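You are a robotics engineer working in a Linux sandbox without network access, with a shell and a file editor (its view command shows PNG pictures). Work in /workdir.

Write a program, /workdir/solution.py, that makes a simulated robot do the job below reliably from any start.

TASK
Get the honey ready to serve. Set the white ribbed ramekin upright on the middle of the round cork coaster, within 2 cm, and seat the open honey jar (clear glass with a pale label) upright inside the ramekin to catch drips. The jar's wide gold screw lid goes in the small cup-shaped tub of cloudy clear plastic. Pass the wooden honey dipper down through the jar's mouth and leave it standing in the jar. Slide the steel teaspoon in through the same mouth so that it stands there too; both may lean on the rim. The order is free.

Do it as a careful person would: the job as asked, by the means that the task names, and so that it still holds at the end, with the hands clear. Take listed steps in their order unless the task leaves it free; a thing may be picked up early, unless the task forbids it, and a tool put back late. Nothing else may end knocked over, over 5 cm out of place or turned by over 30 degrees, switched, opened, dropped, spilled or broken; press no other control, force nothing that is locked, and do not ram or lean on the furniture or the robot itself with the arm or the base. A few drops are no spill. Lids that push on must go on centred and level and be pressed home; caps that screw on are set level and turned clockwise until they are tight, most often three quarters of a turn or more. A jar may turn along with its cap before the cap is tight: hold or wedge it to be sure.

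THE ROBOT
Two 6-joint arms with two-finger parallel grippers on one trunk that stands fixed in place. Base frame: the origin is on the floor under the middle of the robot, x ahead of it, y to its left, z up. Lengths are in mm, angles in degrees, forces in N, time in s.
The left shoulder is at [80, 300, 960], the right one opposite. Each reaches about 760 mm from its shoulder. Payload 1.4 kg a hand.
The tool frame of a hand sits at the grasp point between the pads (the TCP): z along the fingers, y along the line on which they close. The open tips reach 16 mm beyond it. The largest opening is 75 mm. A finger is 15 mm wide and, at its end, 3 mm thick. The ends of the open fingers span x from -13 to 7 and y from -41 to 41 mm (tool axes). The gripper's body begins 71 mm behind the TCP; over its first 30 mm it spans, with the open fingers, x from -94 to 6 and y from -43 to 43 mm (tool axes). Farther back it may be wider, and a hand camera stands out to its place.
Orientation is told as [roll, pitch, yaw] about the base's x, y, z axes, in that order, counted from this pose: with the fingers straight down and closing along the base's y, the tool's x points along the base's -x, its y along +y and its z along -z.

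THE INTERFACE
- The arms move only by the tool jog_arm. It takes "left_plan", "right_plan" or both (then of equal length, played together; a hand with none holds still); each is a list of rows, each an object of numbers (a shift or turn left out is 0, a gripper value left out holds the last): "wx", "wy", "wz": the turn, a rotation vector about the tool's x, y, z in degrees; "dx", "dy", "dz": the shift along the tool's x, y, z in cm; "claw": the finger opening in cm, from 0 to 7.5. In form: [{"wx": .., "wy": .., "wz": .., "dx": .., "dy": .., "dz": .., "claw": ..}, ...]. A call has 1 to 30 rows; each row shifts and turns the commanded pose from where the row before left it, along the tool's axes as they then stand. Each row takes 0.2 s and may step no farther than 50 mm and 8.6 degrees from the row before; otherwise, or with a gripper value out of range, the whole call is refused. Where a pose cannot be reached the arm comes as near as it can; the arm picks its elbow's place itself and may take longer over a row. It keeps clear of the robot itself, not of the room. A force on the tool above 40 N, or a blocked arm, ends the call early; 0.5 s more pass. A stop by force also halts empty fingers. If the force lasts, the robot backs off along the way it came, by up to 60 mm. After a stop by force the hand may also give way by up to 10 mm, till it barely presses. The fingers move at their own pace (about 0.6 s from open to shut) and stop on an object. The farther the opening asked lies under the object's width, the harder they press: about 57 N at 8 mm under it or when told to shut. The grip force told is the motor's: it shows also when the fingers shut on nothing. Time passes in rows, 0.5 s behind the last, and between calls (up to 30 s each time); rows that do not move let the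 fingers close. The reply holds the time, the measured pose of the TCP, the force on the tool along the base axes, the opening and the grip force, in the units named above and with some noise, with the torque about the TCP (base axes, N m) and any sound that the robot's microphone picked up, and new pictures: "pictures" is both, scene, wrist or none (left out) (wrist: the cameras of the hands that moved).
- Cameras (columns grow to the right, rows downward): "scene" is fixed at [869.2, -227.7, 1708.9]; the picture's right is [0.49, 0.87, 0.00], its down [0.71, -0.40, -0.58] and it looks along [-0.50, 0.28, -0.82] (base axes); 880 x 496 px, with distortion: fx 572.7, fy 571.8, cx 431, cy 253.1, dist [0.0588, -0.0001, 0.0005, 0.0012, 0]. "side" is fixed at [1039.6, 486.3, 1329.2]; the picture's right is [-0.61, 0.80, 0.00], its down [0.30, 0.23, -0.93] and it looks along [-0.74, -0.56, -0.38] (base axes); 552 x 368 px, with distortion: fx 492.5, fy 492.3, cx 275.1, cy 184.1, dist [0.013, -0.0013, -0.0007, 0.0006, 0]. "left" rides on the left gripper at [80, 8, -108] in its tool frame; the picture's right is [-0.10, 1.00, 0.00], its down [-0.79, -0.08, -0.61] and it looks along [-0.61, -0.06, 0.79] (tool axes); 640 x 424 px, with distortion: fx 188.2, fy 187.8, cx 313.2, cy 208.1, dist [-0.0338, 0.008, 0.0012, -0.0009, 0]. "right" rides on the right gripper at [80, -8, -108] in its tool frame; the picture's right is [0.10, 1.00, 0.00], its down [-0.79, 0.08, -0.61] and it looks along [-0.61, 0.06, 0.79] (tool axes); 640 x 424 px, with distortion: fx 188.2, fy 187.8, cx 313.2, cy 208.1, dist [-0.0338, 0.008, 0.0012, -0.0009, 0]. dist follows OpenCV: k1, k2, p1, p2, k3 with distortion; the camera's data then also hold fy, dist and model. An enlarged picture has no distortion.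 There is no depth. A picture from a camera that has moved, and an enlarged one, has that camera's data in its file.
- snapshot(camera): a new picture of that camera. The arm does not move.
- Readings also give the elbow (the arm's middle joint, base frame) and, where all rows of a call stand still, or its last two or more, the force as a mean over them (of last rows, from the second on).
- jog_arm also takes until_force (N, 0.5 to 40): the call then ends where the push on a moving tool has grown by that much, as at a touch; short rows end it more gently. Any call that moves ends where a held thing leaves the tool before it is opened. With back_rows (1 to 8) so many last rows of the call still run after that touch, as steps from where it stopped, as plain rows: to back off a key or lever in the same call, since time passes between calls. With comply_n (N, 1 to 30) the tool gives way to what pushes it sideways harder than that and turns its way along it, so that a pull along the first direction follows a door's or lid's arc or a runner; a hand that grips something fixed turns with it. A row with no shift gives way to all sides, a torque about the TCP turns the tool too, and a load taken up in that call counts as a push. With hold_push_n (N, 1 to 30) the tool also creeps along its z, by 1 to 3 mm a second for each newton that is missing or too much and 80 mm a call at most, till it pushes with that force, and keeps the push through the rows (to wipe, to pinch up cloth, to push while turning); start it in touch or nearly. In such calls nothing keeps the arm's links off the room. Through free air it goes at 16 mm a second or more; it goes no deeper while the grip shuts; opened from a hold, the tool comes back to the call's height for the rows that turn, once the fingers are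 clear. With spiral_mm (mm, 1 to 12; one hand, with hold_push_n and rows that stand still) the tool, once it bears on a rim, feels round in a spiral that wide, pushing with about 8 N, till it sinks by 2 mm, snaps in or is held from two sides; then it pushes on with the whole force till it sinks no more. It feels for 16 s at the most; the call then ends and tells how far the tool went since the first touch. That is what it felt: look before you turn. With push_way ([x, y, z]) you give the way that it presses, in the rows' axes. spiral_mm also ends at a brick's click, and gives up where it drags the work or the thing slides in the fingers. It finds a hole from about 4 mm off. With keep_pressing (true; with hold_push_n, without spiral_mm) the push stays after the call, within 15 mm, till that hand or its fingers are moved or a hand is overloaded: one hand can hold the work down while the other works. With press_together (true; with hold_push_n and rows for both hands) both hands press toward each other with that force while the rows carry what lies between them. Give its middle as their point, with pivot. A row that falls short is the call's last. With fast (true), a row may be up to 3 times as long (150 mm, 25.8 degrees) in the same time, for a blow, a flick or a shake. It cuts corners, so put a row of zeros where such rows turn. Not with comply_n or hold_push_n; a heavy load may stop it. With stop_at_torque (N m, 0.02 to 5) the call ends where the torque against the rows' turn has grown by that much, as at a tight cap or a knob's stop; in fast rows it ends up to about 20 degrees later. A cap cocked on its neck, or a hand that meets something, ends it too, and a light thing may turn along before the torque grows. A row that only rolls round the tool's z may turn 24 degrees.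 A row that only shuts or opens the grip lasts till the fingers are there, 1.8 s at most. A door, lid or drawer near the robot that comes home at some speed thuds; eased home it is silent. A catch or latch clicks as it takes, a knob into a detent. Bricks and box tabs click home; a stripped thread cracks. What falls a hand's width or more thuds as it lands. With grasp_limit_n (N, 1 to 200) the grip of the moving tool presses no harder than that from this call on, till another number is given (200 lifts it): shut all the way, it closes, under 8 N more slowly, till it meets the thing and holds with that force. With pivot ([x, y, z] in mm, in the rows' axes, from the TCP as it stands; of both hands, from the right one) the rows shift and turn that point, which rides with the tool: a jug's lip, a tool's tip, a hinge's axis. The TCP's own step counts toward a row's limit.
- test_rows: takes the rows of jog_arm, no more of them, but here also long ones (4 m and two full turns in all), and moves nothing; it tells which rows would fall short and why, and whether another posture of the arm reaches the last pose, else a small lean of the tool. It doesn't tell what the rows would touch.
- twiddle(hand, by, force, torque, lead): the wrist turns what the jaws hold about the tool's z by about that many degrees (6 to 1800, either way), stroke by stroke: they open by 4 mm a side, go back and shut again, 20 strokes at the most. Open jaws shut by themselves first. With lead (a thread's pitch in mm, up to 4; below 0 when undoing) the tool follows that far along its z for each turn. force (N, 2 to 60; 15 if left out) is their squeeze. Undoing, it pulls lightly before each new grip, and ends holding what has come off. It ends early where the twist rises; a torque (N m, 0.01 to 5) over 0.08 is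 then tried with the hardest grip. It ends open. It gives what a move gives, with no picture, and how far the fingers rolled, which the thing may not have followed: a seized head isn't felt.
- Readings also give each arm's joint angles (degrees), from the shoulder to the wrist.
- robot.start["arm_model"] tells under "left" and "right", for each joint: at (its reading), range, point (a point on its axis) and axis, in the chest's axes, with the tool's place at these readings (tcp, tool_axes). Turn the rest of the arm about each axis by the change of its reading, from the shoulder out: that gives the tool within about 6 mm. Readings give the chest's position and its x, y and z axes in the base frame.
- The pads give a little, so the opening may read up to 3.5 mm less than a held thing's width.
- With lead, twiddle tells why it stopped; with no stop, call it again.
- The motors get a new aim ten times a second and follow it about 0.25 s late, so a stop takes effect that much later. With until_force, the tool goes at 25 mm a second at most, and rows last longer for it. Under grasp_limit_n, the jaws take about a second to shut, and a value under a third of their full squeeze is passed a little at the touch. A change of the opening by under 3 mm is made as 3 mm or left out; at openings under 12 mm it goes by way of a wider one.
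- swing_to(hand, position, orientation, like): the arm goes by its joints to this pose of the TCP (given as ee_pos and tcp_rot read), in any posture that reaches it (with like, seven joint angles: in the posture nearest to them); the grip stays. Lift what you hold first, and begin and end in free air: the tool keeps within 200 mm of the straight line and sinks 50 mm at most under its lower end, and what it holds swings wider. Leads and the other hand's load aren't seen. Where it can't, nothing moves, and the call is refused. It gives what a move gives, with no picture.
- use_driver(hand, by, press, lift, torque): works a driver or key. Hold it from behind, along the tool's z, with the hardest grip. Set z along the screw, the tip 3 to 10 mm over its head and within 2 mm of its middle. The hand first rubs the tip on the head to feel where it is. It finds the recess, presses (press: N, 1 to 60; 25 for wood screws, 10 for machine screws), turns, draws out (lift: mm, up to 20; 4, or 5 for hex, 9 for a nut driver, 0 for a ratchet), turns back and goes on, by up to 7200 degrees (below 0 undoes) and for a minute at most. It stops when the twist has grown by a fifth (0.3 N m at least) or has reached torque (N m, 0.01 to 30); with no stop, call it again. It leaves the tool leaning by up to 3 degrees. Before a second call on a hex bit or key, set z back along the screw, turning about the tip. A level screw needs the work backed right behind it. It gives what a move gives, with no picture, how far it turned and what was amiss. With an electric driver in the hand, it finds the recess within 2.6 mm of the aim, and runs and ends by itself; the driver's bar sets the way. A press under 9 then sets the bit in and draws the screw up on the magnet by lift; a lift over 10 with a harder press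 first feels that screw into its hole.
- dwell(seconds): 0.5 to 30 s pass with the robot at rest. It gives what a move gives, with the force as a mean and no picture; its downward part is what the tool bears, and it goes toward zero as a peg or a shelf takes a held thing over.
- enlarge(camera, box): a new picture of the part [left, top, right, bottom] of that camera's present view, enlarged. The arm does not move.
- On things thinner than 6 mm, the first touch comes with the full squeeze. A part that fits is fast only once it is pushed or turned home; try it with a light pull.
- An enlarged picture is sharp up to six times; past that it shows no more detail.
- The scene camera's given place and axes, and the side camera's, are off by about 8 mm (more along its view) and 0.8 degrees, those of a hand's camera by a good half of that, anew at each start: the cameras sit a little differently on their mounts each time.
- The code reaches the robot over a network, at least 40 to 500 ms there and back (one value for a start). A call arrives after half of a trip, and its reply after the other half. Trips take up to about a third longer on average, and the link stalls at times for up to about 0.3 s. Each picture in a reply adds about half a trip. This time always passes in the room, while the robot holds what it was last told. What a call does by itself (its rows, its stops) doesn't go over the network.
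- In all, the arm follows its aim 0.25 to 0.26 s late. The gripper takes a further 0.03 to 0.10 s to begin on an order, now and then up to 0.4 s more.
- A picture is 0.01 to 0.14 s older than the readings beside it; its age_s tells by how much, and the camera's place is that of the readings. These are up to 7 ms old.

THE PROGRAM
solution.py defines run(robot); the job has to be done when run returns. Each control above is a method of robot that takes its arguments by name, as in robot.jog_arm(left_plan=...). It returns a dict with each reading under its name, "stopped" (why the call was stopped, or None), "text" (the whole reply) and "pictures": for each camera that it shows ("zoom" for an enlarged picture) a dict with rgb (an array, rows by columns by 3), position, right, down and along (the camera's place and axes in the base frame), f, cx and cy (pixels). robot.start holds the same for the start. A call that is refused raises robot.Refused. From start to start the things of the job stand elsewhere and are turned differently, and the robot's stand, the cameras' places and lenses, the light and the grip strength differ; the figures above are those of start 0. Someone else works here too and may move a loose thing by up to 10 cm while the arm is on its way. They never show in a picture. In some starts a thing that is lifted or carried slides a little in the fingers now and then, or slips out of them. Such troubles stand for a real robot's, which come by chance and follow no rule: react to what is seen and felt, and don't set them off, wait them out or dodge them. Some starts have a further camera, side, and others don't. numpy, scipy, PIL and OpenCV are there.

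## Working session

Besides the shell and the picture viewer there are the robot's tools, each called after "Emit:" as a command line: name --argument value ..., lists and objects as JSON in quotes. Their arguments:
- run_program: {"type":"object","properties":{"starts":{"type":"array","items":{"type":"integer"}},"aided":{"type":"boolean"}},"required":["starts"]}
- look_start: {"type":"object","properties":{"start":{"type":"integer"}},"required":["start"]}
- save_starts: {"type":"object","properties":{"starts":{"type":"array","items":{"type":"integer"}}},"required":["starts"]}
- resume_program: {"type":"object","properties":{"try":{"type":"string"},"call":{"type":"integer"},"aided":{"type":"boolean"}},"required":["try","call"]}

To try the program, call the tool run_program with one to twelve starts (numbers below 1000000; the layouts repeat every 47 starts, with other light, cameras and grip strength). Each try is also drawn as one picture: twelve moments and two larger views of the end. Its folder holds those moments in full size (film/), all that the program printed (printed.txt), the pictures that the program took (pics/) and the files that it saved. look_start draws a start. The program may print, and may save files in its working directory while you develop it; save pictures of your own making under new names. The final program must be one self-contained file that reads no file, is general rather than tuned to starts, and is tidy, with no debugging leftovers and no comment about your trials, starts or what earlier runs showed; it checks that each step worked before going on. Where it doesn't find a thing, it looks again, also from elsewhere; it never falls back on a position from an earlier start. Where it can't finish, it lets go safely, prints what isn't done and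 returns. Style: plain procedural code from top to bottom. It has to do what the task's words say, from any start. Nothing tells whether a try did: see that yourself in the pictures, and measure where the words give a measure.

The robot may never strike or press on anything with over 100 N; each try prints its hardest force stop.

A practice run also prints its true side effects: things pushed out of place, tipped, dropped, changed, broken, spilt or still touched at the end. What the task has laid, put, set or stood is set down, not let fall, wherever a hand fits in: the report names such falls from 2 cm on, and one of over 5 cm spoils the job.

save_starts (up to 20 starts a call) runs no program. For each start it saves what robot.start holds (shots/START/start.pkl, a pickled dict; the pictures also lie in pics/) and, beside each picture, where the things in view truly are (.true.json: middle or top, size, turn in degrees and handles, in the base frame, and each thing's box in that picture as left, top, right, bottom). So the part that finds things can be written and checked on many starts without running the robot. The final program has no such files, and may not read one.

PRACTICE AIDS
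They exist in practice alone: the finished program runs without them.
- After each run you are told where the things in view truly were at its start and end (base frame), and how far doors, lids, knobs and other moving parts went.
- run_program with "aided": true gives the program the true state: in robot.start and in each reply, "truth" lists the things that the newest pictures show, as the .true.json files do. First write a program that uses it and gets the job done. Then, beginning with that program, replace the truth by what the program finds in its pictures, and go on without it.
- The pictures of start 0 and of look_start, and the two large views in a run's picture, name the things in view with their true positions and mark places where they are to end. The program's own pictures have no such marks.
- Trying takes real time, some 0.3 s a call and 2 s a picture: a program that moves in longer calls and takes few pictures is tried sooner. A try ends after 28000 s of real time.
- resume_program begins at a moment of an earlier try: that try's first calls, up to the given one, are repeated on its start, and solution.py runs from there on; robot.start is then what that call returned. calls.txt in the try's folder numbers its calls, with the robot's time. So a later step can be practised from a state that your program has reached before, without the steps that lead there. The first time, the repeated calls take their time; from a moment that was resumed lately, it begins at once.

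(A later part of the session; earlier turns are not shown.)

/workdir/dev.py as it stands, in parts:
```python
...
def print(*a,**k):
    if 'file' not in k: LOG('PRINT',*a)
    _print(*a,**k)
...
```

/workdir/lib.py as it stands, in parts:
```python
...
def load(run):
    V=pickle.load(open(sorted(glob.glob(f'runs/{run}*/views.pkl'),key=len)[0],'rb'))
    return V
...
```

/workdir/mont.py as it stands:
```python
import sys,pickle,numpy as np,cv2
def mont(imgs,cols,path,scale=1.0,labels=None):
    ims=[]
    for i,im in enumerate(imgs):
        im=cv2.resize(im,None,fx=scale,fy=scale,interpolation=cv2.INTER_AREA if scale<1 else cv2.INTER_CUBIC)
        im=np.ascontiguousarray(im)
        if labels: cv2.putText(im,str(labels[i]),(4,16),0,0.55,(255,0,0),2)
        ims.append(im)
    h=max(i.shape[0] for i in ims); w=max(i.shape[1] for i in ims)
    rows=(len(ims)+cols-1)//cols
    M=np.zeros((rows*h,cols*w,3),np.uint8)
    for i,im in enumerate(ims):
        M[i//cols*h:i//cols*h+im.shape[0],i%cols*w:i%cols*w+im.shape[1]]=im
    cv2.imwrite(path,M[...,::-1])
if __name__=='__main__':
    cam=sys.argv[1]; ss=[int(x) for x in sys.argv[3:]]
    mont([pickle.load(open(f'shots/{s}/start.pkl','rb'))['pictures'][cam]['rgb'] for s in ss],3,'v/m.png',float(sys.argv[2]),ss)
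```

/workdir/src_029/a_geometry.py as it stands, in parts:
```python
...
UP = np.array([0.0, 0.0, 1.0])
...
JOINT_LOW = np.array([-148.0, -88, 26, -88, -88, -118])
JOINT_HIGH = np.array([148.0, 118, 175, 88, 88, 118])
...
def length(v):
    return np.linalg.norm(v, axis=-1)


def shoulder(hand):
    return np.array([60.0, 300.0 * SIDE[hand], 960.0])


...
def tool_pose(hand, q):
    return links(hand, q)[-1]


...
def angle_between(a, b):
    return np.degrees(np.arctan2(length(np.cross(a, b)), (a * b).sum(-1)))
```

```bash
cd /workdir; grep -v 'seat\|home\|steps\|look_at sc\|look_round\|^ ' runs/029_start2/log.txt | sed -n '/PLAN ramekin/,$p' | cut -c1-135 | head -90
```

```text
[ 87  124] PLAN ramekin right cost 21.93 tilt 54.0 held [  0. -41.  39.] stop None
[ 88  133]  fingers 34 -> 34.2 0.1
[ 90  139]  settle 1 miss [ 1.   0.5 -1. ] trim [0. 0. 0.]
[ 91  139] look_at right ramekin ram0.74 seen-map [ 0.1 -0.2  0.6] err [ 7.9 12.8  0. ]
[ 93  142]  settle 2 miss [-0.4  0.8  0.9] trim [-0.2 -0.2 -0.1]
[ 94  143]  settle 1 miss [-0.9 -0.7 -3.4] trim [-0.2 -0.2 -0.1]
[ 96  146]  settle 2 miss [-1.1  0.1 -2.3] trim [ 0.1 -0.4 -0.2]
[ 97  148]  fingers 0 -> 6.8 48.9
[101  152]  settle 4 miss [-0.7  0.9 -0.1] trim [-0.9 -1.6 -1.4]
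[101  152]  way_in tip [0. 0. 6.] axis [  0.   0. 100.] way [  0.   0. 100.]
[104  159]  settle 2 miss [ 0.6 -0.4  3.1] trim [-0.5 -1.4 -1.4]
[106  161]  settle 2 miss [-0.9  0.7 -0.9] trim [-0.6 -1.5 -1.5]
[109  161]  line_up 6.3 score 0.7 pre [-3.1 -2.7  5.9] relerr [-1.3  0.1  0.5] tilt 2.44 4
[115  170]  settle 6 miss [ 1.   0.3 -0.2] trim [-1.3 -1.3 -2.3]
[118  170]  line_up 0.32 score 0.7 pre [-0.1  0.6  0.2] relerr [-0.5  0.8 -0.1] tilt 1.64 2
[122  176]  settle 4 miss [ 0.3 -0.2 -1.2] trim [-1.8 -1.3 -4. ]
[126  182]  touch 4 at 26.55 miss [ -6.5  -1.  -26.5] F [-2.6 -0.3 -3.7]
[127  183]  way_in tip [0. 0. 6.] axis [  0.   0. 100.] way [  0.   0. 100.]
[133  189]  settle 5 miss [2.9 0.5 3. ] trim [-0.3 -1.7 -4. ]
[138  195]  settle 5 miss [ 0.2  0.8 -2.7] trim [-2.2 -1.7 -3.5]
[141  195]  line_up 4.43 score 0.71 pre [-2.7  1.1  1.7] relerr [-0.3  1.1  1. ] tilt 5.67 6
[141  195] PRINT Trying again: the right arm cannot reach there.
[147  207]  settle 5 miss [ 0.9  0.3 -2.5] trim [ 0.1 -0.2 -2.3]
[153  213]  touch 6 at 11.1 miss [ -7.5  -0.1 -11.1] F [ 0.6 -0.1  4.4]
[155  216]  fingers 34 -> 34.6 0.0
[156  218]  settle 1 miss [-8.1 -0.8 -5.3] trim [ 0.2 -0.3 -2.4]
[169  223] PLAN ramekin right cost 23.45 tilt 54.0 held [  0. -41.  39.] stop None
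[170  232]  fingers 34 -> 34.6 0.0
[172  238]  settle 1 miss [ 0.9  0.6 -0.2] trim [0. 0. 0.]
[173  238] look_at right ramekin ram0.72 seen-map [-0.9 -0.2  0.8] err [ 9.9 13.4  0. ]
[175  241]  settle 2 miss [-0.2 -0.   1.4] trim [-0.2 -0.2 -0.1]
[176  243]  settle 1 miss [ 1.  -1.4 -1.6] trim [-0.2 -0.2 -0.1]
[179  247]  settle 3 miss [-0.4 -0.7 -1.3] trim [ 0.1 -0.  -0.1]
[180  249]  fingers 0 -> 7.6 46.3
[183  253]  settle 3 miss [0.9 0.6 2.3] trim [-0.4 -1.2 -1.3]
[183  253]  way_in tip [0. 0. 6.] axis [  0.   0. 100.] way [  0.   0. 100.]
[184  253] STOPPED stopped in row 5 (right hand): the held thing left the tool; the commanded pose is now the measured one
[184  255] PRINT Trying again: the right arm stopped: stopped in row 5 (right hand): the held thing left the tool; the commanded pose i
[185  256]  fingers 34 -> 33.8 0.1
[197  261] search ramekin  scene True ['ram0.79'] [ 7.9 17.9 -0. ]
[198  261] PLAN ramekin right cost 22.98 tilt 54.0 held [  0. -41.  39.] stop None
[199  271]  fingers 34 -> 33.8 0.1
[201  277]  settle 1 miss [ 0.2  0.4 -0.7] trim [0. 0. 0.]
[202  277] look_at right ramekin ram0.73 seen-map [ 0.2 -0.1  0.2] err [ 8.7 12.3  0. ]
[204  280]  settle 2 miss [ 0.2  0.5 -0.1] trim [-0.3 -0.1 -0. ]
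[205  281]  settle 1 miss [ 1.8  1.  -0.6] trim [-0.3 -0.1 -0. ]
[207  284]  settle 2 miss [0.7 0.1 0.3] trim [ 0.1 -0.4 -0.4]
[208  286]  fingers 0 -> 7.9 46.2
[211  291]  settle 3 miss [2.3 0.4 4.7] trim [-0.8 -1.4 -1.2]
[211  291]  way_in tip [0. 0. 6.] axis [  0.   0. 100.] way [  0.   0. 100.]
[213  296]  settle 1 miss [ 0.7  0.1 -1.6] trim [-0.8 -1.4 -1.2]
[214  298]  settle 1 miss [1.2 0.5 1.9] trim [-0.8 -1.4 -1.2]
[217  298]  line_up 8.12 score 0.73 pre [-3.2 -1.2  7.1] relerr [-0.5  0.3  0. ] tilt 5.06 6
[221  304]  settle 4 miss [ 1.3  0.3 -1.1] trim [-1.1 -1.4 -4. ]
[224  304]  line_up 2.89 score 0.72 pre [-0.7 -1.4 -3. ] relerr [-0.   1.   1.4] tilt 2.19 2
[226  308]  settle 2 miss [ 0.1 -0.8  0.8] trim [-1.1 -1.4 -3.7]
[230  313]  touch 4 at 20.52 miss [ -7.5  -1.9 -20.5] F [ 2.7  1.1 -1.5]
[231  314]  way_in tip [0. 0. 6.] axis [  0.   0. 100.] way [  0.   0. 100.]
[235  319]  settle 3 miss [2.5 1.6 1.3] trim [-0.8 -1.2 -4. ]
[239  323]  settle 4 miss [-0.1 -0.5 -2.7] trim [-2.  -1.1 -3.2]
[242  323]  line_up 9.51 score 0.67 pre [-2.4  1.3 -2.3] relerr [ 0.2  0.2 -0. ] tilt 0.83 2
[243  326]  settle 1 miss [-0.2  1.2 -3.2] trim [-2.  -1.1 -3.2]
[246  326]  line_up 6.43 score 0.71 pre [-2.2  1.8 -5.8] relerr [-0.9  0.5 -0.6] tilt 2.38 3
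[249  331]  settle 3 miss [ 1.1  0.2 -1.6] trim [-1.2 -1.4 -4. ]
[252  331]  line_up 1.24 score 0.72 pre [-0.5  0.7 -0.4] relerr [-0.5  1.9  1. ] tilt 0.95 2
[255  336]  settle 3 miss [-1.1 -0.1  2.1] trim [-1.7 -1.3 -3.2]
[258  340]  touch 3 at 16.98 miss [ -5.3  -2.1 -17. ] F [ 6.9  1.1 -2.7]
[259  342]  way_in tip [0. 0. 6.] axis [  0.   0. 100.] way [  0.   0. 100.]
[264  348]  settle 4 miss [ 1.9  0.5 -0.6] trim [-0.7 -1.7 -4. ]
[268  352]  settle 4 miss [-0.4  0.1 -2.9] trim [-1.6 -1.5 -3. ]
[271  352]  line_up 4.08 score 0.74 pre [-4.1 -1.2 -3.1] relerr [-0.2  0.6 -0.4] tilt 4.78 5
[271  352] PRINT Trying again: the right arm cannot reach there.
[275  362]  settle 3 miss [-1.8 -0.2 -1. ] trim [-0.7 -0.4 -2.2]
[281  369]  touch 6 at 9.81 miss [-5.   0.3 -9.8] F [ 4.6 -0.1  3.2]
[283  372]  fingers 34 -> 34.6 0.2
[285  375]  settle 2 miss [-3.7  0.4 -5. ] trim [-0.6  0.5 -1.4]
[298  380] PLAN ramekin right cost 24.27 tilt 54.0 held [  0. -41.  39.] stop None
[299  389]  fingers 34 -> 34.6 0.1
[301  396]  settle 1 miss [ 0.7 -0.5 -1.1] trim [0. 0. 0.]
[302  396] look_at right ramekin ram0.71 seen-map [-0.5 -0.1  0.5] err [ 9.5 13.4  0. ]
[303  397]  settle 1 miss [1.1 1.  3.7] trim [0. 0. 0.]
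[304  399]  settle 1 miss [1.1 1.3 1.9] trim [0. 0. 0.]
[305  400]  settle 1 miss [ 1.7 -0.2  0.3] trim [0. 0. 0.]
[306  402]  fingers 0 -> 7.9 45.6
[309  406]  settle 3 miss [ 2.  -1.   4.9] trim [-0.4 -1.1 -1.1]
[309  406]  way_in tip [0. 0. 6.] axis [  0.   0. 100.] way [  0.   0. 100.]
[311  413]  settle 1 miss [ 0.4 -0.3 -0.3] trim [-0.4 -1.1 -1.1]
[313  416]  settle 2 miss [ 0.1 -0.7  0.3] trim [-0.8 -1.3 -1.3]
[316  416]  line_up 6.0 score 0.68 pre [-0.1 -0.2  6.7] relerr [-0.5  1.   0.7] tilt 5.34 5
[317  419]  settle 1 miss [-0.7  0.9 -0.9] trim [-0.8 -1.3 -1.3]
```

```bash
cd /workdir && python3 -c "
from lib import *
np.set_printoptions(precision=1)
Q=pickle.load(open('runs/029_start2/q.pkl','rb'))
for c,h,held,aim,lead,trim,q,n in Q:
    if 118<=c<=127 or 224<=c<=230:
        s=np.clip(aim+lead+trim,JOINT_LOW,JOINT_HIGH)
        f=lambda q:(lambda T:np.array([length(T[:2,3]-shoulder(h)[:2]),T[2,3]-900,angle_between(T[:3,Z],-UP)]))(tool_pose(h,q))
        print(c,'aim',aim[1:4],'lead',lead[1:4],'trim',trim[1:4],'q-sent',(q-s)[1:4],'aim',f(aim),'sent',f(s),'is',f(q))
"; grep -v 'seat\|home\|steps\|look_at sc\|look_round\|^ \|settle' runs/029_start2/log.txt | sed -n '/PLAN jar/,$p' | cut -c1-150 | head -22
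```

```text
119 aim [61.8 25.7 43.4] lead [ 0.6 -0.3  0.3] trim [-1.3 -1.3 -2.3] q-sent [0.4 1.3 1.4] aim [648.4  65.1  49.2] sent [654.1  76.9  51.6] is [647.1  60.   48.6]
120 aim [61.8 25.7 43.4] lead [ 0.5 -0.3  0.3] trim [-1.5 -1.3 -3.3] q-sent [0.2 2.4 1.1] aim [648.4  65.1  49.2] sent [657.4  82.   52.8] is [649.   60.4  49.2]
121 aim [61.8 25.7 43.4] lead [ 0.5 -0.3  0.3] trim [-1.7 -1.3 -4. ] q-sent [0.7 1.2 2. ] aim [648.4  65.1  49.2] sent [659.3  86.8  53.7] is [650.7  64.5  49.8]
122 aim [61.8 25.7 43.4] lead [ 0.5 -0.3  0.3] trim [-1.8 -1.3 -4. ] q-sent [0.2 2.  1. ] aim [648.4  65.1  49.2] sent [659.4  87.7  53.9] is [652.4  68.2  50.7]
123 aim [62.6 25.7 42.6] lead [ 0.6 -0.3 -0.3] trim [-1.8 -1.3 -4. ] q-sent [0.9 0.  2.6] aim [651.1  58.3  49.2] sent [664.2  82.7  54.5] is [656.2  65.1  51. ]
124 aim [63.2 25.7 42.1] lead [ 0.6 -0.3 -0.3] trim [-2.  -1.1 -3.6] q-sent [0.3 1.3 1.9] aim [652.8  53.9  49.2] sent [664.6  79.2  54.2] is [656.1  61.3  50.8]
125 aim [63.  26.9 41.1] lead [ 0.2  0.3 -0.3] trim [-2.2 -1.  -3.2] q-sent [1.3 0.3 2.7] aim [653.7  50.1  49.2] sent [665.9  87.8  55.4] is [657.3  62.8  51.1]
126 aim [62.2 29.6 39.2] lead [-0.6  0.3 -0.3] trim [-2.2 -1.  -3.2] q-sent [0.7 0.8 2.2] aim [653.7  45.6  49.2] sent [665.8  91.3  56.1] is [657.8  71.   52.4]
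127 aim [61.8 25.7 43.4] lead [-0.6 -0.3  0.3] trim [-2.2 -1.  -3.2] q-sent [0.6 2.6 0.6] aim [648.4  65.1  49.2] sent [656.  101.6  54.5] is [649.5  74.4  50.7]
225 aim [62.  25.8 43.7] lead [ 0.5 -0.3  0.3] trim [-1.1 -1.4 -4. ] q-sent [-1.3  4.1 -0.6] aim [647.7  62.   48.5] sent [659.4  77.4  52.6] is [652.3  64.4  50.4]
226 aim [62.  25.8 43.7] lead [ 0.5 -0.3  0.3] trim [-1.1 -1.4 -3.7] q-sent [0.7 0.1 2.1] aim [647.7  62.   48.5] sent [658.5  76.9  52.4] is [651.5  62.7  49.5]
227 aim [62.7 25.8 42.9] lead [ 0.6 -0.3 -0.3] trim [-1.1 -1.4 -3.7] q-sent [0.1 1.6 1.4] aim [650.1  55.9  48.5] sent [662.8  72.1  52.9] is [654.9  55.2  49.8]
228 aim [63.1 25.8 42.5] lead [ 0.6 -0.3 -0.3] trim [-1.3 -1.2 -3.3] q-sent [0.8 0.1 2.3] aim [651.5  52.4  48.5] sent [662.9  69.6  52.7] is [655.4  53.7  49.6]
229 aim [62.8 27.4 41.3] lead [-0.6  0.3 -0.3] trim [-1.3 -1.2 -3.3] q-sent [0.4 3.  1. ] aim [652.   48.7  48.5] sent [665.3  86.1  54.9] is [656.1  57.2  50.5]
230 aim [62.  29.8 39.6] lead [-0.6  0.3 -0.3] trim [-1.3 -1.2 -3.3] q-sent [0.4 1.7 1.4] aim [652.1  44.6  48.5] sent [665.5  82.1  54.9] is [657.9  61.3  51.4]
[352  442] PLAN jar right cost 2.3 tilt 72.0 held [ 0.   0.  89.7] stop None
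[353  456]  fingers 75 -> 74.5 0.1
[356  461] look_at right jar jar0.54 seen-map [ 2.3  0.9 -1.3] err [ 6.5 10.2  0. ]
[361  472]  fingers 0 -> 52.2 34.2
[364  475]  way_in tip [0. 0. 8.] axis [  0.   0. 100.] way [  0.   0. 100.]
[365  475] STOPPED stopped in row 9 (right hand): the held thing left the tool; the commanded pose is now the measured one
[365  479] PRINT Trying again: the right arm stopped: stopped in row 9 (right hand): the held thing left the tool; the commanded pose is now the measu
[366  480]  fingers 75 -> 74.9 0.0
[381  486] search jar  scene False ['jar0.15'] 
[396  504] search jar  left False ['jar0.20'] 
[403  510] search jar  left False ['jar0.18'] 
[410  518] search jar  left False ['jar0.24'] 
[419  530] search jar  right False ['jar0.16'] 
[426  536] search jar  right False ['jar0.25'] 
[433  545] search jar  right False ['jar0.26'] 
[442  558] search jar  left False ['jar0.14'] 
[449  565] search jar  left False ['jar0.29'] 
[456  573] search jar  left False ['jar0.17'] 
[465  586] search jar  right False ['jar0.19'] 
[472  592] search jar  right False ['jar0.22'] 
[479  601] search jar  right False ['jar0.24'] 
[488  614] search jar  left False ['jar0.23'] 
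```

```bash
cd /workdir && F='seat\|steps\|look_at sc\|look_round\|^ \|fingers [237]'; grep -v "$F" runs/029_start1/log.txt | grep -B5 'cannot follow' | cut -c1-135 | head -7; grep -n 'home spoon\|search spoon.*scene' runs/029_start1/log.txt | cut -c1-140 | tail -3; grep -B3 -h 'home spoon' runs/029_start1/log.txt | tail -4 | cut -c1-120; echo; for s in 21 35; do grep -v "$F" runs/029_start$s/log.txt | grep -B5 'cannot' | cut -c1-150; done; grep -h 'home spoon' runs/02[89]*/log.txt | awk '{print $5,$6}' | sed 's/spoon //' | sort | tr '\n' ' ' | cut -c1-900
```

```text
[147  173]  settle 3 miss [ 1.7  1.  -2.3] trim [-0.7  0.  -4. ]
[154  179]  settle 7 miss [ 0.5  0.7 -3.3] trim [-2.8  0.6 -3. ]
[157  179]  line_up 3.67 score 0.71 pre [0.2 3.3 0.3] relerr [ 0.  -0.4 -0.8] tilt 0.92 1
[163  186]  settle 6 miss [ 0.8 -0.2 -0.1] trim [-1.1  0.9 -4. ]
[166  186]  line_up 2.2 score 0.68 pre [ 1.8  1.2 -0.9] relerr [ 0.9  0.  -0.7] tilt 1.05 1
[167  188] PRINT Trying again: the right arm stopped: it cannot follow.
--
359:[737  786] search spoon  scene False ['spo0.11'] 
361:[741  786] home spoon False 0.18 relerr  true rel [ 4. -1. 18.] 65
386:[880  925] search spoon WEAK scene False ['spo0.12'] 
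[732  786] home spoon False 0.17 relerr  true rel [ 4. -1. 18.] 65
[737  786] search spoon  scene False ['spo0.11'] 
[741  786]   seat sc 0.69[0. 0.] ri 0.47[8. 3.] le 0.55[2. 3.] si 0.42[ 1. -1.]
[741  786] home spoon False 0.18 relerr  true rel [ 4. -1. 18.] 65

[265  293]  line_up 2.6 score 0.77 pre [-0.4  1.8  2.8] relerr [ 0.9  3.3 -0. ] tilt 163.21 77
[268  297]  settle 3 miss [0.6 0.3 2.8] trim [-0.4 -0.4 -0.3]
[276  306]  touch 8 at 49.3 miss [ -4.5  -7.7 -49.3] F [1.3 0.2 1. ]
[277  306]  in_hand 0.71 change [-17.1  -0.8 -21.8  18.7 -77.9  -3.8] err [-8.8  2.9 24.4] tilt 88.92 82 w 7.4
[279  309]  in_hand 0.74 change [ 3.2  0.8 -0.8  1.6 -3.5 -0.1] err [-9.2  5.8 21.1] tilt 85.68 82 w 7.4
[279  309] PRINT Trying again: the dipper cannot be brought to its place as it is held.
--
[556  609]  settle 1 miss [ 0.6  1.1 -0.6] trim [-0.1  0.1 -0.1]
[557  609]  in_hand 0.81 change [ 2.4 -2.4  2.   0.7  0.8 -9.1] err [-0.6  1.4 -0.4] tilt 90.66 13 w 7.6
[557  609]  way_in tip [-22.2  -4.4   4. ] axis [ -7.1   1.  -99.7] way [ 19.1   6.  100. ]
[565  625]  settle 6 miss [ 0.4  0.1 -0.3] trim [-0.3  0.1 -3.7]
[566  625]  in_hand 0.76 change [ 8.7  0.6  4.1 -0.8  4.3 -2.9] err [10.9  1.8  0.3] tilt 176.63 89 w 7.6
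[566  625] PRINT Trying again: the right arm cannot reach there.
[328  454]  settle 2 miss [-0.1 -0.6 -0.1] trim [-0.5 -0.4 -0.4]
[345  478]  touch 17 at -0.56 miss [-0.6  0.2  0.6] F [ 6.5 -4.7  0.6]
[346  478]  in_hand 0.68 change [ 31.4  -3.9 -47.4  24.  100.4   9.2] err [ 32.  -10.1  44.4] tilt 80.89 88 w 7.6
[348  482]  in_hand 0.75 change [-19.3  11.9  14.1  -8.2 -13.8  -7.9] err [ 44.3 -19.6  24.3] tilt 95.91 88 w 7.6
[351  482] home dipper True 0.3 relerr [ 2.7  2.2 -1.7] true rel [ 5.  5. 23.] 77
[351  482] PRINT Trying again: the spoon cannot be brought to its place as it is held.
False 0.03 False 0.04 False 0.04 False 0.05 False 0.06 False 0.07 False 0.08 False 0.08 False 0.09 False 0.09 False 0.09 False 0.1 False 0.1 False 0.11 False 0.11 False 0.11 False 0.11 False 0.12 False 0.12 False 0.12 False 0.12 False 0.13 False 0.13 False 0.13 False 0.13 False 0.13 False 0.13 False 0.13 False 0.14 False 0.14 False 0.14 False 0.14 False 0.14 False 0.15 False 0.15 False 0.15 False 0.15 False 0.17 False 0.17 False 0.17 False 0.18 False 0.18 False 0.18 False 0.18 False 0.19 False 0.21 False 0.22 False 0.22 True 0.26 True 0.29 True 0.29 True 0.3 True 0.32 True 0.32 True 0.32 True 0.32 True 0.33 True 0.33 True 0.36 True 0.36 True 0.37 True 0.38 True 0.38 True 0.39 True 0.41 True 0.42 True 0.45 True 0.51 True 0.53 
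```

```bash
cd /workdir && cat mk.sh && wc src/*.py && cat src/a_geometry.py src/b_shapes.py src/c_vision.py
```

```text
#!/bin/bash
cd /workdir; if [ "$1" = final ]; then cat src/*.py > solution.py; else cat src/*.py dev.py > solution.py; fi; python -c "import solution"
  133   755  5262 src/a_geometry.py
   85   629  4264 src/b_shapes.py
  151  1153  8201 src/c_vision.py
   81   657  4489 src/d_room.py
  137   804  6129 src/e_motion.py
  132   821  6794 src/f_seeing.py
  222  1464 10659 src/g_finding.py
  136  1232  8226 src/h_planning.py
  241  1548 11139 src/i_handling.py
  100   487  4240 src/j_job.py
 1418  9550 69403 total
"""Serve the honey: ramekin on the coaster, jar in the ramekin, lid in the tub, dipper and spoon in the jar.

Lengths are in mm and angles in degrees. A pose is a 4 x 4 matrix in the base frame; most functions also take
stacks of poses. A thing's own z is its axis: up from the foot of a round thing, toward the head of a utensil.
"""
from types import SimpleNamespace

import cv2
import numpy as np
from scipy.optimize import least_squares
from scipy.spatial.transform import Rotation

# ---------------------------------------------------------------- geometry

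X, Y, Z = 0, 1, 2
UP = np.array([0.0, 0.0, 1.0])
COUNTER = 900.0
SIDE = {'left': 1, 'right': -1}
UPPER_ARM, FOREARM, WRIST_LINK, ELBOW_BEND = 264.0, 252.3, 73.9, 13.75
LONGEST_REACH = 513.4  # from the shoulder to the forearm's end
WRIST = np.array([-43.3, 0.0, -166.6])  # in the tool frame
JOINT_LOW = np.array([-148.0, -88, 26, -88, -88, -118])
JOINT_HIGH = np.array([148.0, 118, 175, 88, 88, 118])


def shift(x, y=None, z=None):
    """Pose that shifts by a vector, or by three components."""
    v = np.asarray(x, float) if y is None else np.stack(np.broadcast_arrays(x, y, z), -1)
    pose = np.broadcast_to(np.eye(4), v.shape[:-1] + (4, 4)).copy()
    pose[..., :3, 3] = v
    return pose


def spin(axis, angle):
    """Pose that turns about x, y or z."""
    a = np.radians(angle)
    i, j = (axis + 1) % 3, (axis + 2) % 3
    pose = shift(np.zeros(np.shape(a) + (3,)))
    pose[..., i, i] = pose[..., j, j] = np.cos(a)
    pose[..., j, i], pose[..., i, j] = np.sin(a), -np.sin(a)
    return pose


def twist(v):
    """Pose from a shift (three numbers) and a rotation vector (three more)."""
    v = np.asarray(v, float)
    pose = shift(v[..., :3])
    pose[..., :3, :3] = Rotation.from_rotvec(np.radians(v[..., 3:]).reshape(-1, 3)).as_matrix().reshape(pose[..., :3, :3].shape)
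    return pose


def untwist(pose):
    """The six numbers that twist() turns into this pose."""
    turn = Rotation.from_matrix(pose[..., :3, :3].reshape(-1, 3, 3)).as_rotvec(degrees=True)
    return np.concatenate([pose[..., :3, 3], turn.reshape(pose.shape[:-2] + (3,))], -1)


def inverse(pose):
    out = pose.copy()
    out[..., :3, :3] = np.swapaxes(pose[..., :3, :3], -1, -2)
    out[..., :3, 3] = -np.einsum('...ji,...j->...i', pose[..., :3, :3], pose[..., :3, 3])
    return out


def apply(pose, points):
    """Points (n x 3) carried by a pose."""
    return points @ np.swapaxes(pose[..., :3, :3], -1, -2) + pose[..., None, :3, 3]


def length(v):
    return np.linalg.norm(v, axis=-1)


def shoulder(hand):
    return np.array([60.0, 300.0 * SIDE[hand], 960.0])


def links(hand, q):
    """Poses of shoulder, elbow, forearm end, wrist and tool for the joint angles q."""
    q = np.moveaxis(np.asarray(q, float), -1, 0)
    base = shift(shoulder(hand)) @ spin(Z, q[0]) @ shift(20, 0, 0)
    elbow = base @ spin(Y, q[1]) @ shift(0, 0, UPPER_ARM)
    fore = elbow @ spin(Y, q[2] - ELBOW_BEND) @ shift(0, 0, FOREARM)
    wrist = fore @ spin(Y, q[3] + ELBOW_BEND) @ shift(0, 0, WRIST_LINK)
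    return base, elbow, fore, wrist, wrist @ spin(X, -q[4]) @ spin(Z, q[5]) @ shift(-WRIST)


def tool_pose(hand, q):
    return links(hand, q)[-1]


def reach_for(hand, pose):
    """Base yaw, shoulder, elbow, wrist pitch, wrist yaw and roll for a tool pose (if it is too far, for one short of it),
    and the room left: degrees to the nearest joint limit, or half the millimetres to the longest reach."""
    x, z = pose[..., :3, X], pose[..., :3, Z]
    w = pose[..., :3, 3] + pose[..., :3, :3] @ WRIST - shoulder(hand)
    yaw = np.arctan2(w[..., 1], w[..., 0])
    c, s = np.cos(yaw), np.sin(yaw)
    sway = np.arcsin(np.clip(z[..., 1] * c - z[..., 0] * s, -1, 1))
    pitch = np.arctan2(z[..., 0] * c + z[..., 1] * s, z[..., 2]) % (2 * np.pi)
    out = length(w[..., :2]) - 20 - WRIST_LINK * np.sin(pitch)
    up = w[..., 2] - WRIST_LINK * np.cos(pitch)
    cosine = (out ** 2 + up ** 2 - UPPER_ARM ** 2 - FOREARM ** 2) / (2 * UPPER_ARM * FOREARM)
    bend = np.maximum(np.arccos(np.clip(cosine, -1, 1)), np.radians(JOINT_LOW[2] - ELBOW_BEND))
    lean = np.arctan2(out, up) - np.arctan2(FOREARM * np.sin(bend), UPPER_ARM + FOREARM * np.cos(bend))
    level_x = np.stack([np.cos(pitch) * c, np.cos(pitch) * s, -np.sin(pitch)], -1)
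    roll = np.arctan2((x * np.cross(z, level_x)).sum(-1), (x * level_x).sum(-1))
    q = np.degrees(np.stack([yaw, lean, bend, pitch - lean - bend, sway, roll], -1))
    q += [0, 0, ELBOW_BEND, -ELBOW_BEND, 0, 0]
    return q, np.minimum(np.minimum(q - JOINT_LOW, JOINT_HIGH - q).min(-1), (LONGEST_REACH - np.hypot(out, up)) / 2)


def joint_angles(hand, pose):
    return reach_for(hand, pose)[0]


def read_pose(reply, hand):
    pose = shift(reply[hand + '_ee_pos'])
    pose[:3, :3] = Rotation.from_euler('xyz', reply[hand + '_tcp_rot'], degrees=True).as_matrix()
    return pose @ spin(Y, 180)


def hand_pose(yaw, tilt):
    """Orientation of a hand whose fingers lean from straight down toward the heading yaw, camera below."""
    return spin(Z, yaw) @ spin(Y, 180 - np.asarray(tilt))


def heading(v):
    return np.degrees(np.arctan2(v[..., 1], v[..., 0]))


def angle_between(a, b):
    return np.degrees(np.arctan2(length(np.cross(a, b)), (a * b).sum(-1)))


# ---------------------------------------------------------------- what the things look like

# Round things: walls as (radius, height), and edges that run round as (radius, height, the part that shows).
NEAR, FAR, BOTH = (-90, 90), (90, 270), (-180, 180)
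WALLS = {
    'coaster': [(50, 0), (50, 6)],
    'lid': [(30, 1), (30, 12)],
    'ramekin': [(43, 4), (43, 34), (44.7, 38), (44.7, 43)],
    'jar': [(35, 6), (35, 62), (34, 66), (28.5, 78), (26.7, 84), (26.7, 95)],
    'tub': [(32.8, 3), (37.4, 70)],
    'dipper': [(3.5, -70), (4.5, -63), (4, -30), (3.5, 20), (4.1, 27), (7.6, 34), (10.6, 40), (12, 50), (10.7, 60),
               (7.5, 66), (5.8, 70)],
    'spoon': [(2.9, -70), (4.2, -66), (4, -55), (3.2, -30), (1.9, 0), (1.8, 20), (3.2, 25), (9.5, 30), (13, 37),
              (14.7, 46), (13.1, 55), (9.7, 63), (6.2, 68), (3, 70)],
}
RINGS = {
    'coaster': [(50, 0.3, NEAR), (50, 6, FAR)],
    'lid': [(30, 0.5, NEAR), (29.2, 13.3, FAR), (23.5, 13.5, BOTH)],
    'ramekin': [(42, 1.5, NEAR), (39.2, 45, NEAR), (43.3, 44.8, FAR), (38.3, 44.5, FAR)],
    'jar': [(34.2, 2.5, NEAR), (25, 95.5, BOTH), (27.5, 81.5, NEAR), (26.5, 90, NEAR), (35, 56.5, NEAR)],
    'tub': [(32.5, 0.5, NEAR), (37.6, 71, BOTH), (37.7, 56.5, BOTH)],
}
SPOON_ARCH = [4.2, 4.4, 5.3, 1.3, -4.7, -7.4, -5.8, -4.2, -3, -2.5, -3, -3.7, -4.2, -4.2]  # x at the points of WALLS
UTENSILS = ('dipper', 'spoon')
INTO = {'ramekin': 'coaster', 'jar': 'ramekin', 'lid': 'tub', 'dipper': 'jar', 'spoon': 'jar'}
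LOOK = {'coaster': 'warm', 'lid': 'warm', 'ramekin': 'pale', 'jar': 'pale', 'tub': 'pale', 'dipper': 'warm', 'spoon': 'steel'}
HEIGHT = {'coaster': 6, 'lid': 14, 'ramekin': 46, 'jar': 96, 'tub': 72, 'dipper': 0, 'spoon': 0}
RADIUS = {name: max(r for r, _ in wall) for name, wall in WALLS.items()}
FLOOR = {'coaster': 6, 'ramekin': 8, 'jar': 4, 'tub': 4}  # where a thing inside or on top comes to rest
LYING = {'dipper': shift(0, 0, 8.3) @ spin(Y, 86.7), 'spoon': shift(0, 0, 7) @ spin(Y, 90)}


def beneath(name):
    """The things that bear a thing at its destination."""
    return [INTO[name], *beneath(INTO[name])] if name in INTO else []


def on_counter(name, x, y, yaw=0.0):
    """Pose of a thing at rest on the counter."""
    return shift(x, y, COUNTER) @ spin(Z, yaw) @ LYING.get(name, np.eye(4))


def middle(name, pose):
    return pose[..., :3, 3] + pose[..., :3, Z] * HEIGHT[name] / 2


def at_rest(name, pose):
    """The pose at rest on the counter that is nearest to this one."""
    return on_counter(name, *middle(name, pose)[:2], heading(pose[:3, Z]) * (name in UTENSILS))


def rise_of(name, pose):
    return (middle(name, pose) - middle(name, at_rest(name, pose)))[2]


def outline(name, distance):
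    """Points on a thing's visible edges and their directions, for an eye that far out along the thing's x."""
    radius, height = np.array(WALLS[name], float).T
    z = np.arange(height[0] + 1.5, height[-1], 3.5)
    points, ways = [], []
    for side in (-1, 1):
        line = []
        for at in (z, z + 0.5):
            r = np.interp(at, height, radius)
            x = np.interp(at, height, SPOON_ARCH) if name == 'spoon' else r * np.minimum(r / distance, 0.9)
            line.append(np.stack([x, side * (r if name == 'spoon' else np.sqrt(r * r - x * x)), at], -1))
        points.append(line[0])
        ways.append(2 * (line[1] - line[0]))
    for r, at, (first, last) in RINGS.get(name, []):
        a = np.radians(np.arange(first + 5, last, 10))
        points.append(np.stack([r * np.cos(a), r * np.sin(a), at + 0 * a], -1))
        ways.append(np.stack([-np.sin(a), np.cos(a), 0 * a], -1))
    return np.concatenate(points), np.concatenate(ways)


def finger_outline():
    """Points and directions along the open fingers' edges as the hand's own camera sees them."""
    edge = np.array([(-19, 37.5, -0.3), (-15, 37.5, 5), (-4.5, 37.5, 15.7), (6, 37.5, 15.9), (6, 40, 16), (6, 45.2, -11.5), (6, 51.4, -27)])
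    along = np.array([0, 3, 10, 17, 20, 30, 35])
    line = np.stack([np.interp(np.arange(36), along, column) for column in edge.T], -1)
    line = np.stack([line, line * [1, -1, 1]])
    ways = (line[:, 1:] - line[:, :-1]).reshape(-1, 3)
    return (line[:, 1:] + line[:, :-1]).reshape(-1, 3) / 2, ways / length(ways)[:, None]


# ---------------------------------------------------------------- matching shapes to pictures

RANDOM = np.random.default_rng(0)


def edge_field(grey):
    """Edge direction (as a doubled angle) times its strength relative to the surroundings."""
    grey = cv2.GaussianBlur(grey, (0, 0), 1.0)
    gx, gy = cv2.Sobel(grey, cv2.CV_32F, 1, 0), cv2.Sobel(grey, cv2.CV_32F, 0, 1)
    energy = gx * gx + gy * gy + 1e-3
    noise = np.quantile(energy[::3, ::3], 0.3) + 0.3
    weight = 1 / np.sqrt(energy * (cv2.GaussianBlur(energy, (0, 0), 5) + 8 * noise))
    return np.dstack([(gx * gx - gy * gy) * weight, 2 * gx * gy * weight]).astype(np.float32)


def make_view(picture, pose, target):
    """An undistorted picture of the target point from this camera pose, with maps (0 to 1) of what it shows."""
    scale = picture['f'] / length(target - pose[:3, 3])  # pixels for a millimetre
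    rgb = picture['rgb'].astype(np.float32)
    some = rgb[::4, ::4].reshape(-1, 3)
    white = np.median(some[some.sum(1) >= np.quantile(some.sum(1), 0.75)], axis=0)
    tint = cv2.GaussianBlur(rgb / (white + 1), (0, 0), 1.0)
    red, green, blue = cv2.split(tint)
    warm = np.clip(np.minimum(red - blue, 3 * (red - green) + 0.15) / (red + 0.15) / 0.2, 0, 1)
    pale = np.clip(1.3 - np.ptp(tint, axis=2) / (tint.max(2) + 0.15) / 0.17, 0, 1)
    wide, narrow = (np.ones((2 * int(mm * scale + 0.5) + 1,) * 2, np.uint8) for mm in (16, 1.5))
    odd = np.maximum(cv2.morphologyEx(np.minimum(green, 1), cv2.MORPH_BLACKHAT, wide) - 0.05,
                     cv2.morphologyEx(green, cv2.MORPH_GRADIENT, narrow))
    lens = np.array([[picture['f'], 0, picture['cx']], [0, picture['f'], picture['cy']], [0, 0, 1]])
    return {'pose': pose, 'lens': lens, 'scale': scale, 'rgb': rgb, 'edges': {}, 'warm': warm, 'pale': pale,
            'steel': np.clip((odd - 0.06) / 0.1, 0, 1) * np.minimum(2 * pale, 1),
            'bare': np.clip((green - 0.5) / 0.2, 0, 1) * pale, 'clear': np.ones_like(green)}


def pixels(view, poses, points):
    """Where points, given in the frames of these poses, lie in the picture."""
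    camera = (view['lens'] @ (inverse(view['pose']) @ poses)[..., :3, :]).astype(np.float32)
    p = camera[..., :3] @ np.asarray(points, np.float32).T + camera[..., 3:]
    depth = np.maximum(p[..., 2, :], 1)
    return p[..., 0, :] / depth, p[..., 1, :] / depth


def sample(image, u, v):
    rows = (-1, max(u.shape))
    return cv2.remap(image, u.reshape(rows), v.reshape(rows), cv2.INTER_LINEAR).reshape(u.shape + image.shape[2:])


def share(view, kind, poses, points):
    """Mean of one of the view's maps over these points."""
    return sample(view[kind], *pixels(view, poses, points)).mean(-1)


def edges(view, warm, blur):
    """The view's edge field, for warm or for pale things, blurred by that many millimetres."""
    key = (warm, round(2 * blur * view['scale']) / 2)
    if key not in view['edges']:
        if key[1] == 0:
            view['edges'][key] = edge_field(view['rgb'][..., 2] + 0 if warm else view['rgb'].mean(2))
        else:
            view['edges'][key] = cv2.GaussianBlur(edges(view, warm, 0), (0, 0), key[1])
    return view['edges'][key]


def edge_match(view, poses, points, ways, field):
    """Mean strength of the picture's edges along the given ones, as far as these are not hidden."""
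    u, v = pixels(view, poses, points)
    du, dv = pixels(view, poses, points + ways)
    du, dv = du - u, dv - v
    found, seen = sample(field, u, v), sample(view['clear'], u, v)
    along = (found[..., 0] * (dv * dv - du * du) - found[..., 1] * 2 * du * dv) / (du * du + dv * dv + 1e-6)
    return (np.tanh(1.5 * along) * seen).sum(-1) / np.maximum(seen.sum(-1), 0.6 * len(points))


def match(view, name, poses, blur=0.5):
    """How well the picture shows the thing at each of the poses (0 to 1); blur makes near misses count."""
    eye = np.einsum('...ji,...j->...i', poses[..., :3, :3], view['pose'][:3, 3] - poses[..., :3, 3])
    if name != 'spoon':
        poses = poses @ spin(Z, heading(eye))
    points, ways = outline(name, np.mean(length(eye[..., :2])))
    centre = np.array([0, 0, HEIGHT[name] / 2])
    inside = pixels(view, poses, (points - centre) * [1, 0.55, 0.93] + centre)
    seen = sample(view['clear'], *inside)
    colour = (sample(view[LOOK[name]], *inside) * seen).sum(-1) / (seen.sum(-1) + 1e-6)
    return colour * edge_match(view, poses, points, ways, edges(view, LOOK[name] == 'warm', blur))


def suits(view, name, poses):
    """From 0 to 1: a lying utensil stands out from bare counter all round it; the counter shows through the tub."""
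    if name == 'tub':
        return share(view, 'bare', poses, [[x, y, z] for x in (-20, 20) for y in (-20, 20) for z in (5, 35)])
    if name not in UTENSILS:
        return 1
    beside = [[3, side * y, z] for y, z in ((14, -62), (14, -48), (14, -25), (14, 0), (25, 46)) for side in (-1, 1)]
    beside += [[3, 0, -82], [-3, 0, 83]]
    around = share(view, 'bare', poses, beside) * (1 - 0.7 * share(view, LOOK[name], poses, beside))
    handle = share(view, LOOK[name], poses, [[3, 0, -64], [3, 0, -48], [1, 0, -30], [-2, 0, -12], [-4, 0, 8]])
    head = np.minimum(*(share(view, LOOK[name], poses, [[-2, y, z] for z in (41, 48, 55)]) for y in (-7, 7)))
    return np.minimum(around / 0.8, 1) * handle * np.minimum(head / 0.8, 1)


def climb(score, spread, rounds=8, starts=1):
    """The numbers, of about the sizes in spread, that score best; sought by sampling ever closer round the best."""
    count, found = 20 * max(np.count_nonzero(spread > 0.01), 3) ** 2, []
    for _ in range(starts):
        best, shape = np.zeros(len(spread)), np.eye(len(spread))
        for blur in np.geomspace(2.0, 0.5, rounds):
            tries = best + RANDOM.standard_normal((count, len(spread))) @ shape.T
            top = tries[np.argsort(-score(tries * spread, blur))[:24]]
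            steps = top - (best + top.mean(0)) / 2
            shape = np.linalg.cholesky(0.8 * steps.T @ steps / len(top) + 0.2 * shape @ shape.T)
            best = top[:8].mean(0)
        found.append(best * spread)
    return found[score(np.array(found), 0.5).argmax()]


def refine(views, name, pose, spread, rounds=8, starts=1, loyalty=0.0, about=None):
    """The pose near this one that fits the views best, and its score. Spread: mm and degrees along the axes of about."""
    about, spread = shift(middle(name, pose)) if about is None else about, np.array(spread) + 1e-6

    def moved(v):
        return about @ twist(v) @ inverse(about) @ pose

    def score(v, blur):
        return sum(match(view, name, moved(v), blur) for view in views) - loyalty * length(v / spread) ** 2

    best = moved(climb(score, spread, rounds, starts))
    return best, max(match(view, name, best) for view in views)


def likely_places(view, name, low, high, count, rise=0.0):
    """The best distinct (pose, score) for a thing at rest between two corners, that high above the counter."""
    x, y = (a.ravel() for a in np.meshgrid(np.arange(low[0], high[0], 4.0), np.arange(low[1], high[1], 4.0)))
    poses = shift(UP * rise) @ on_counter(name, x, y)
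    if name in UTENSILS:
        around = [[0, 20 * np.cos(a), 20 * np.sin(a)] for a in np.arange(8) * np.pi / 4]
        thin = share(view, LOOK[name], poses, [[-3, 0, 0]]) * share(view, 'bare', poses, around)
        keep = np.argsort(-thin)[:np.clip(len(x) // 10, 100, 1000)]
        poses = on_counter(name, x[keep], y[keep], np.arange(0, 360, 4.0)[:, None])
        fit = np.concatenate([suits(view, name, part) for part in np.array_split(poses, 15)])
        poses = poses.reshape(-1, 4, 4)[np.argsort(-fit.ravel())[:3000]]
    parts = np.array_split(poses, len(poses) // 3000 + 1)
    score = np.concatenate([match(view, name, part, 1.8) * suits(view, name, part) for part in parts])
    places = []
    for _ in range(count):
        pose = poses[score.argmax()]
        score[(length(poses[:, :3, 3] - pose[:3, 3]) < 25) & (poses[:, :3, Z] @ pose[:3, Z] > 0.9)] = -1
        pose, fit = refine([view], name, pose, [2, 2, 0, 0, 0, 2 * (name in UTENSILS)], 6)
        places.append((pose, fit * suits(view, name, pose)))
    return sorted(places, key=lambda place: -place[1])
```

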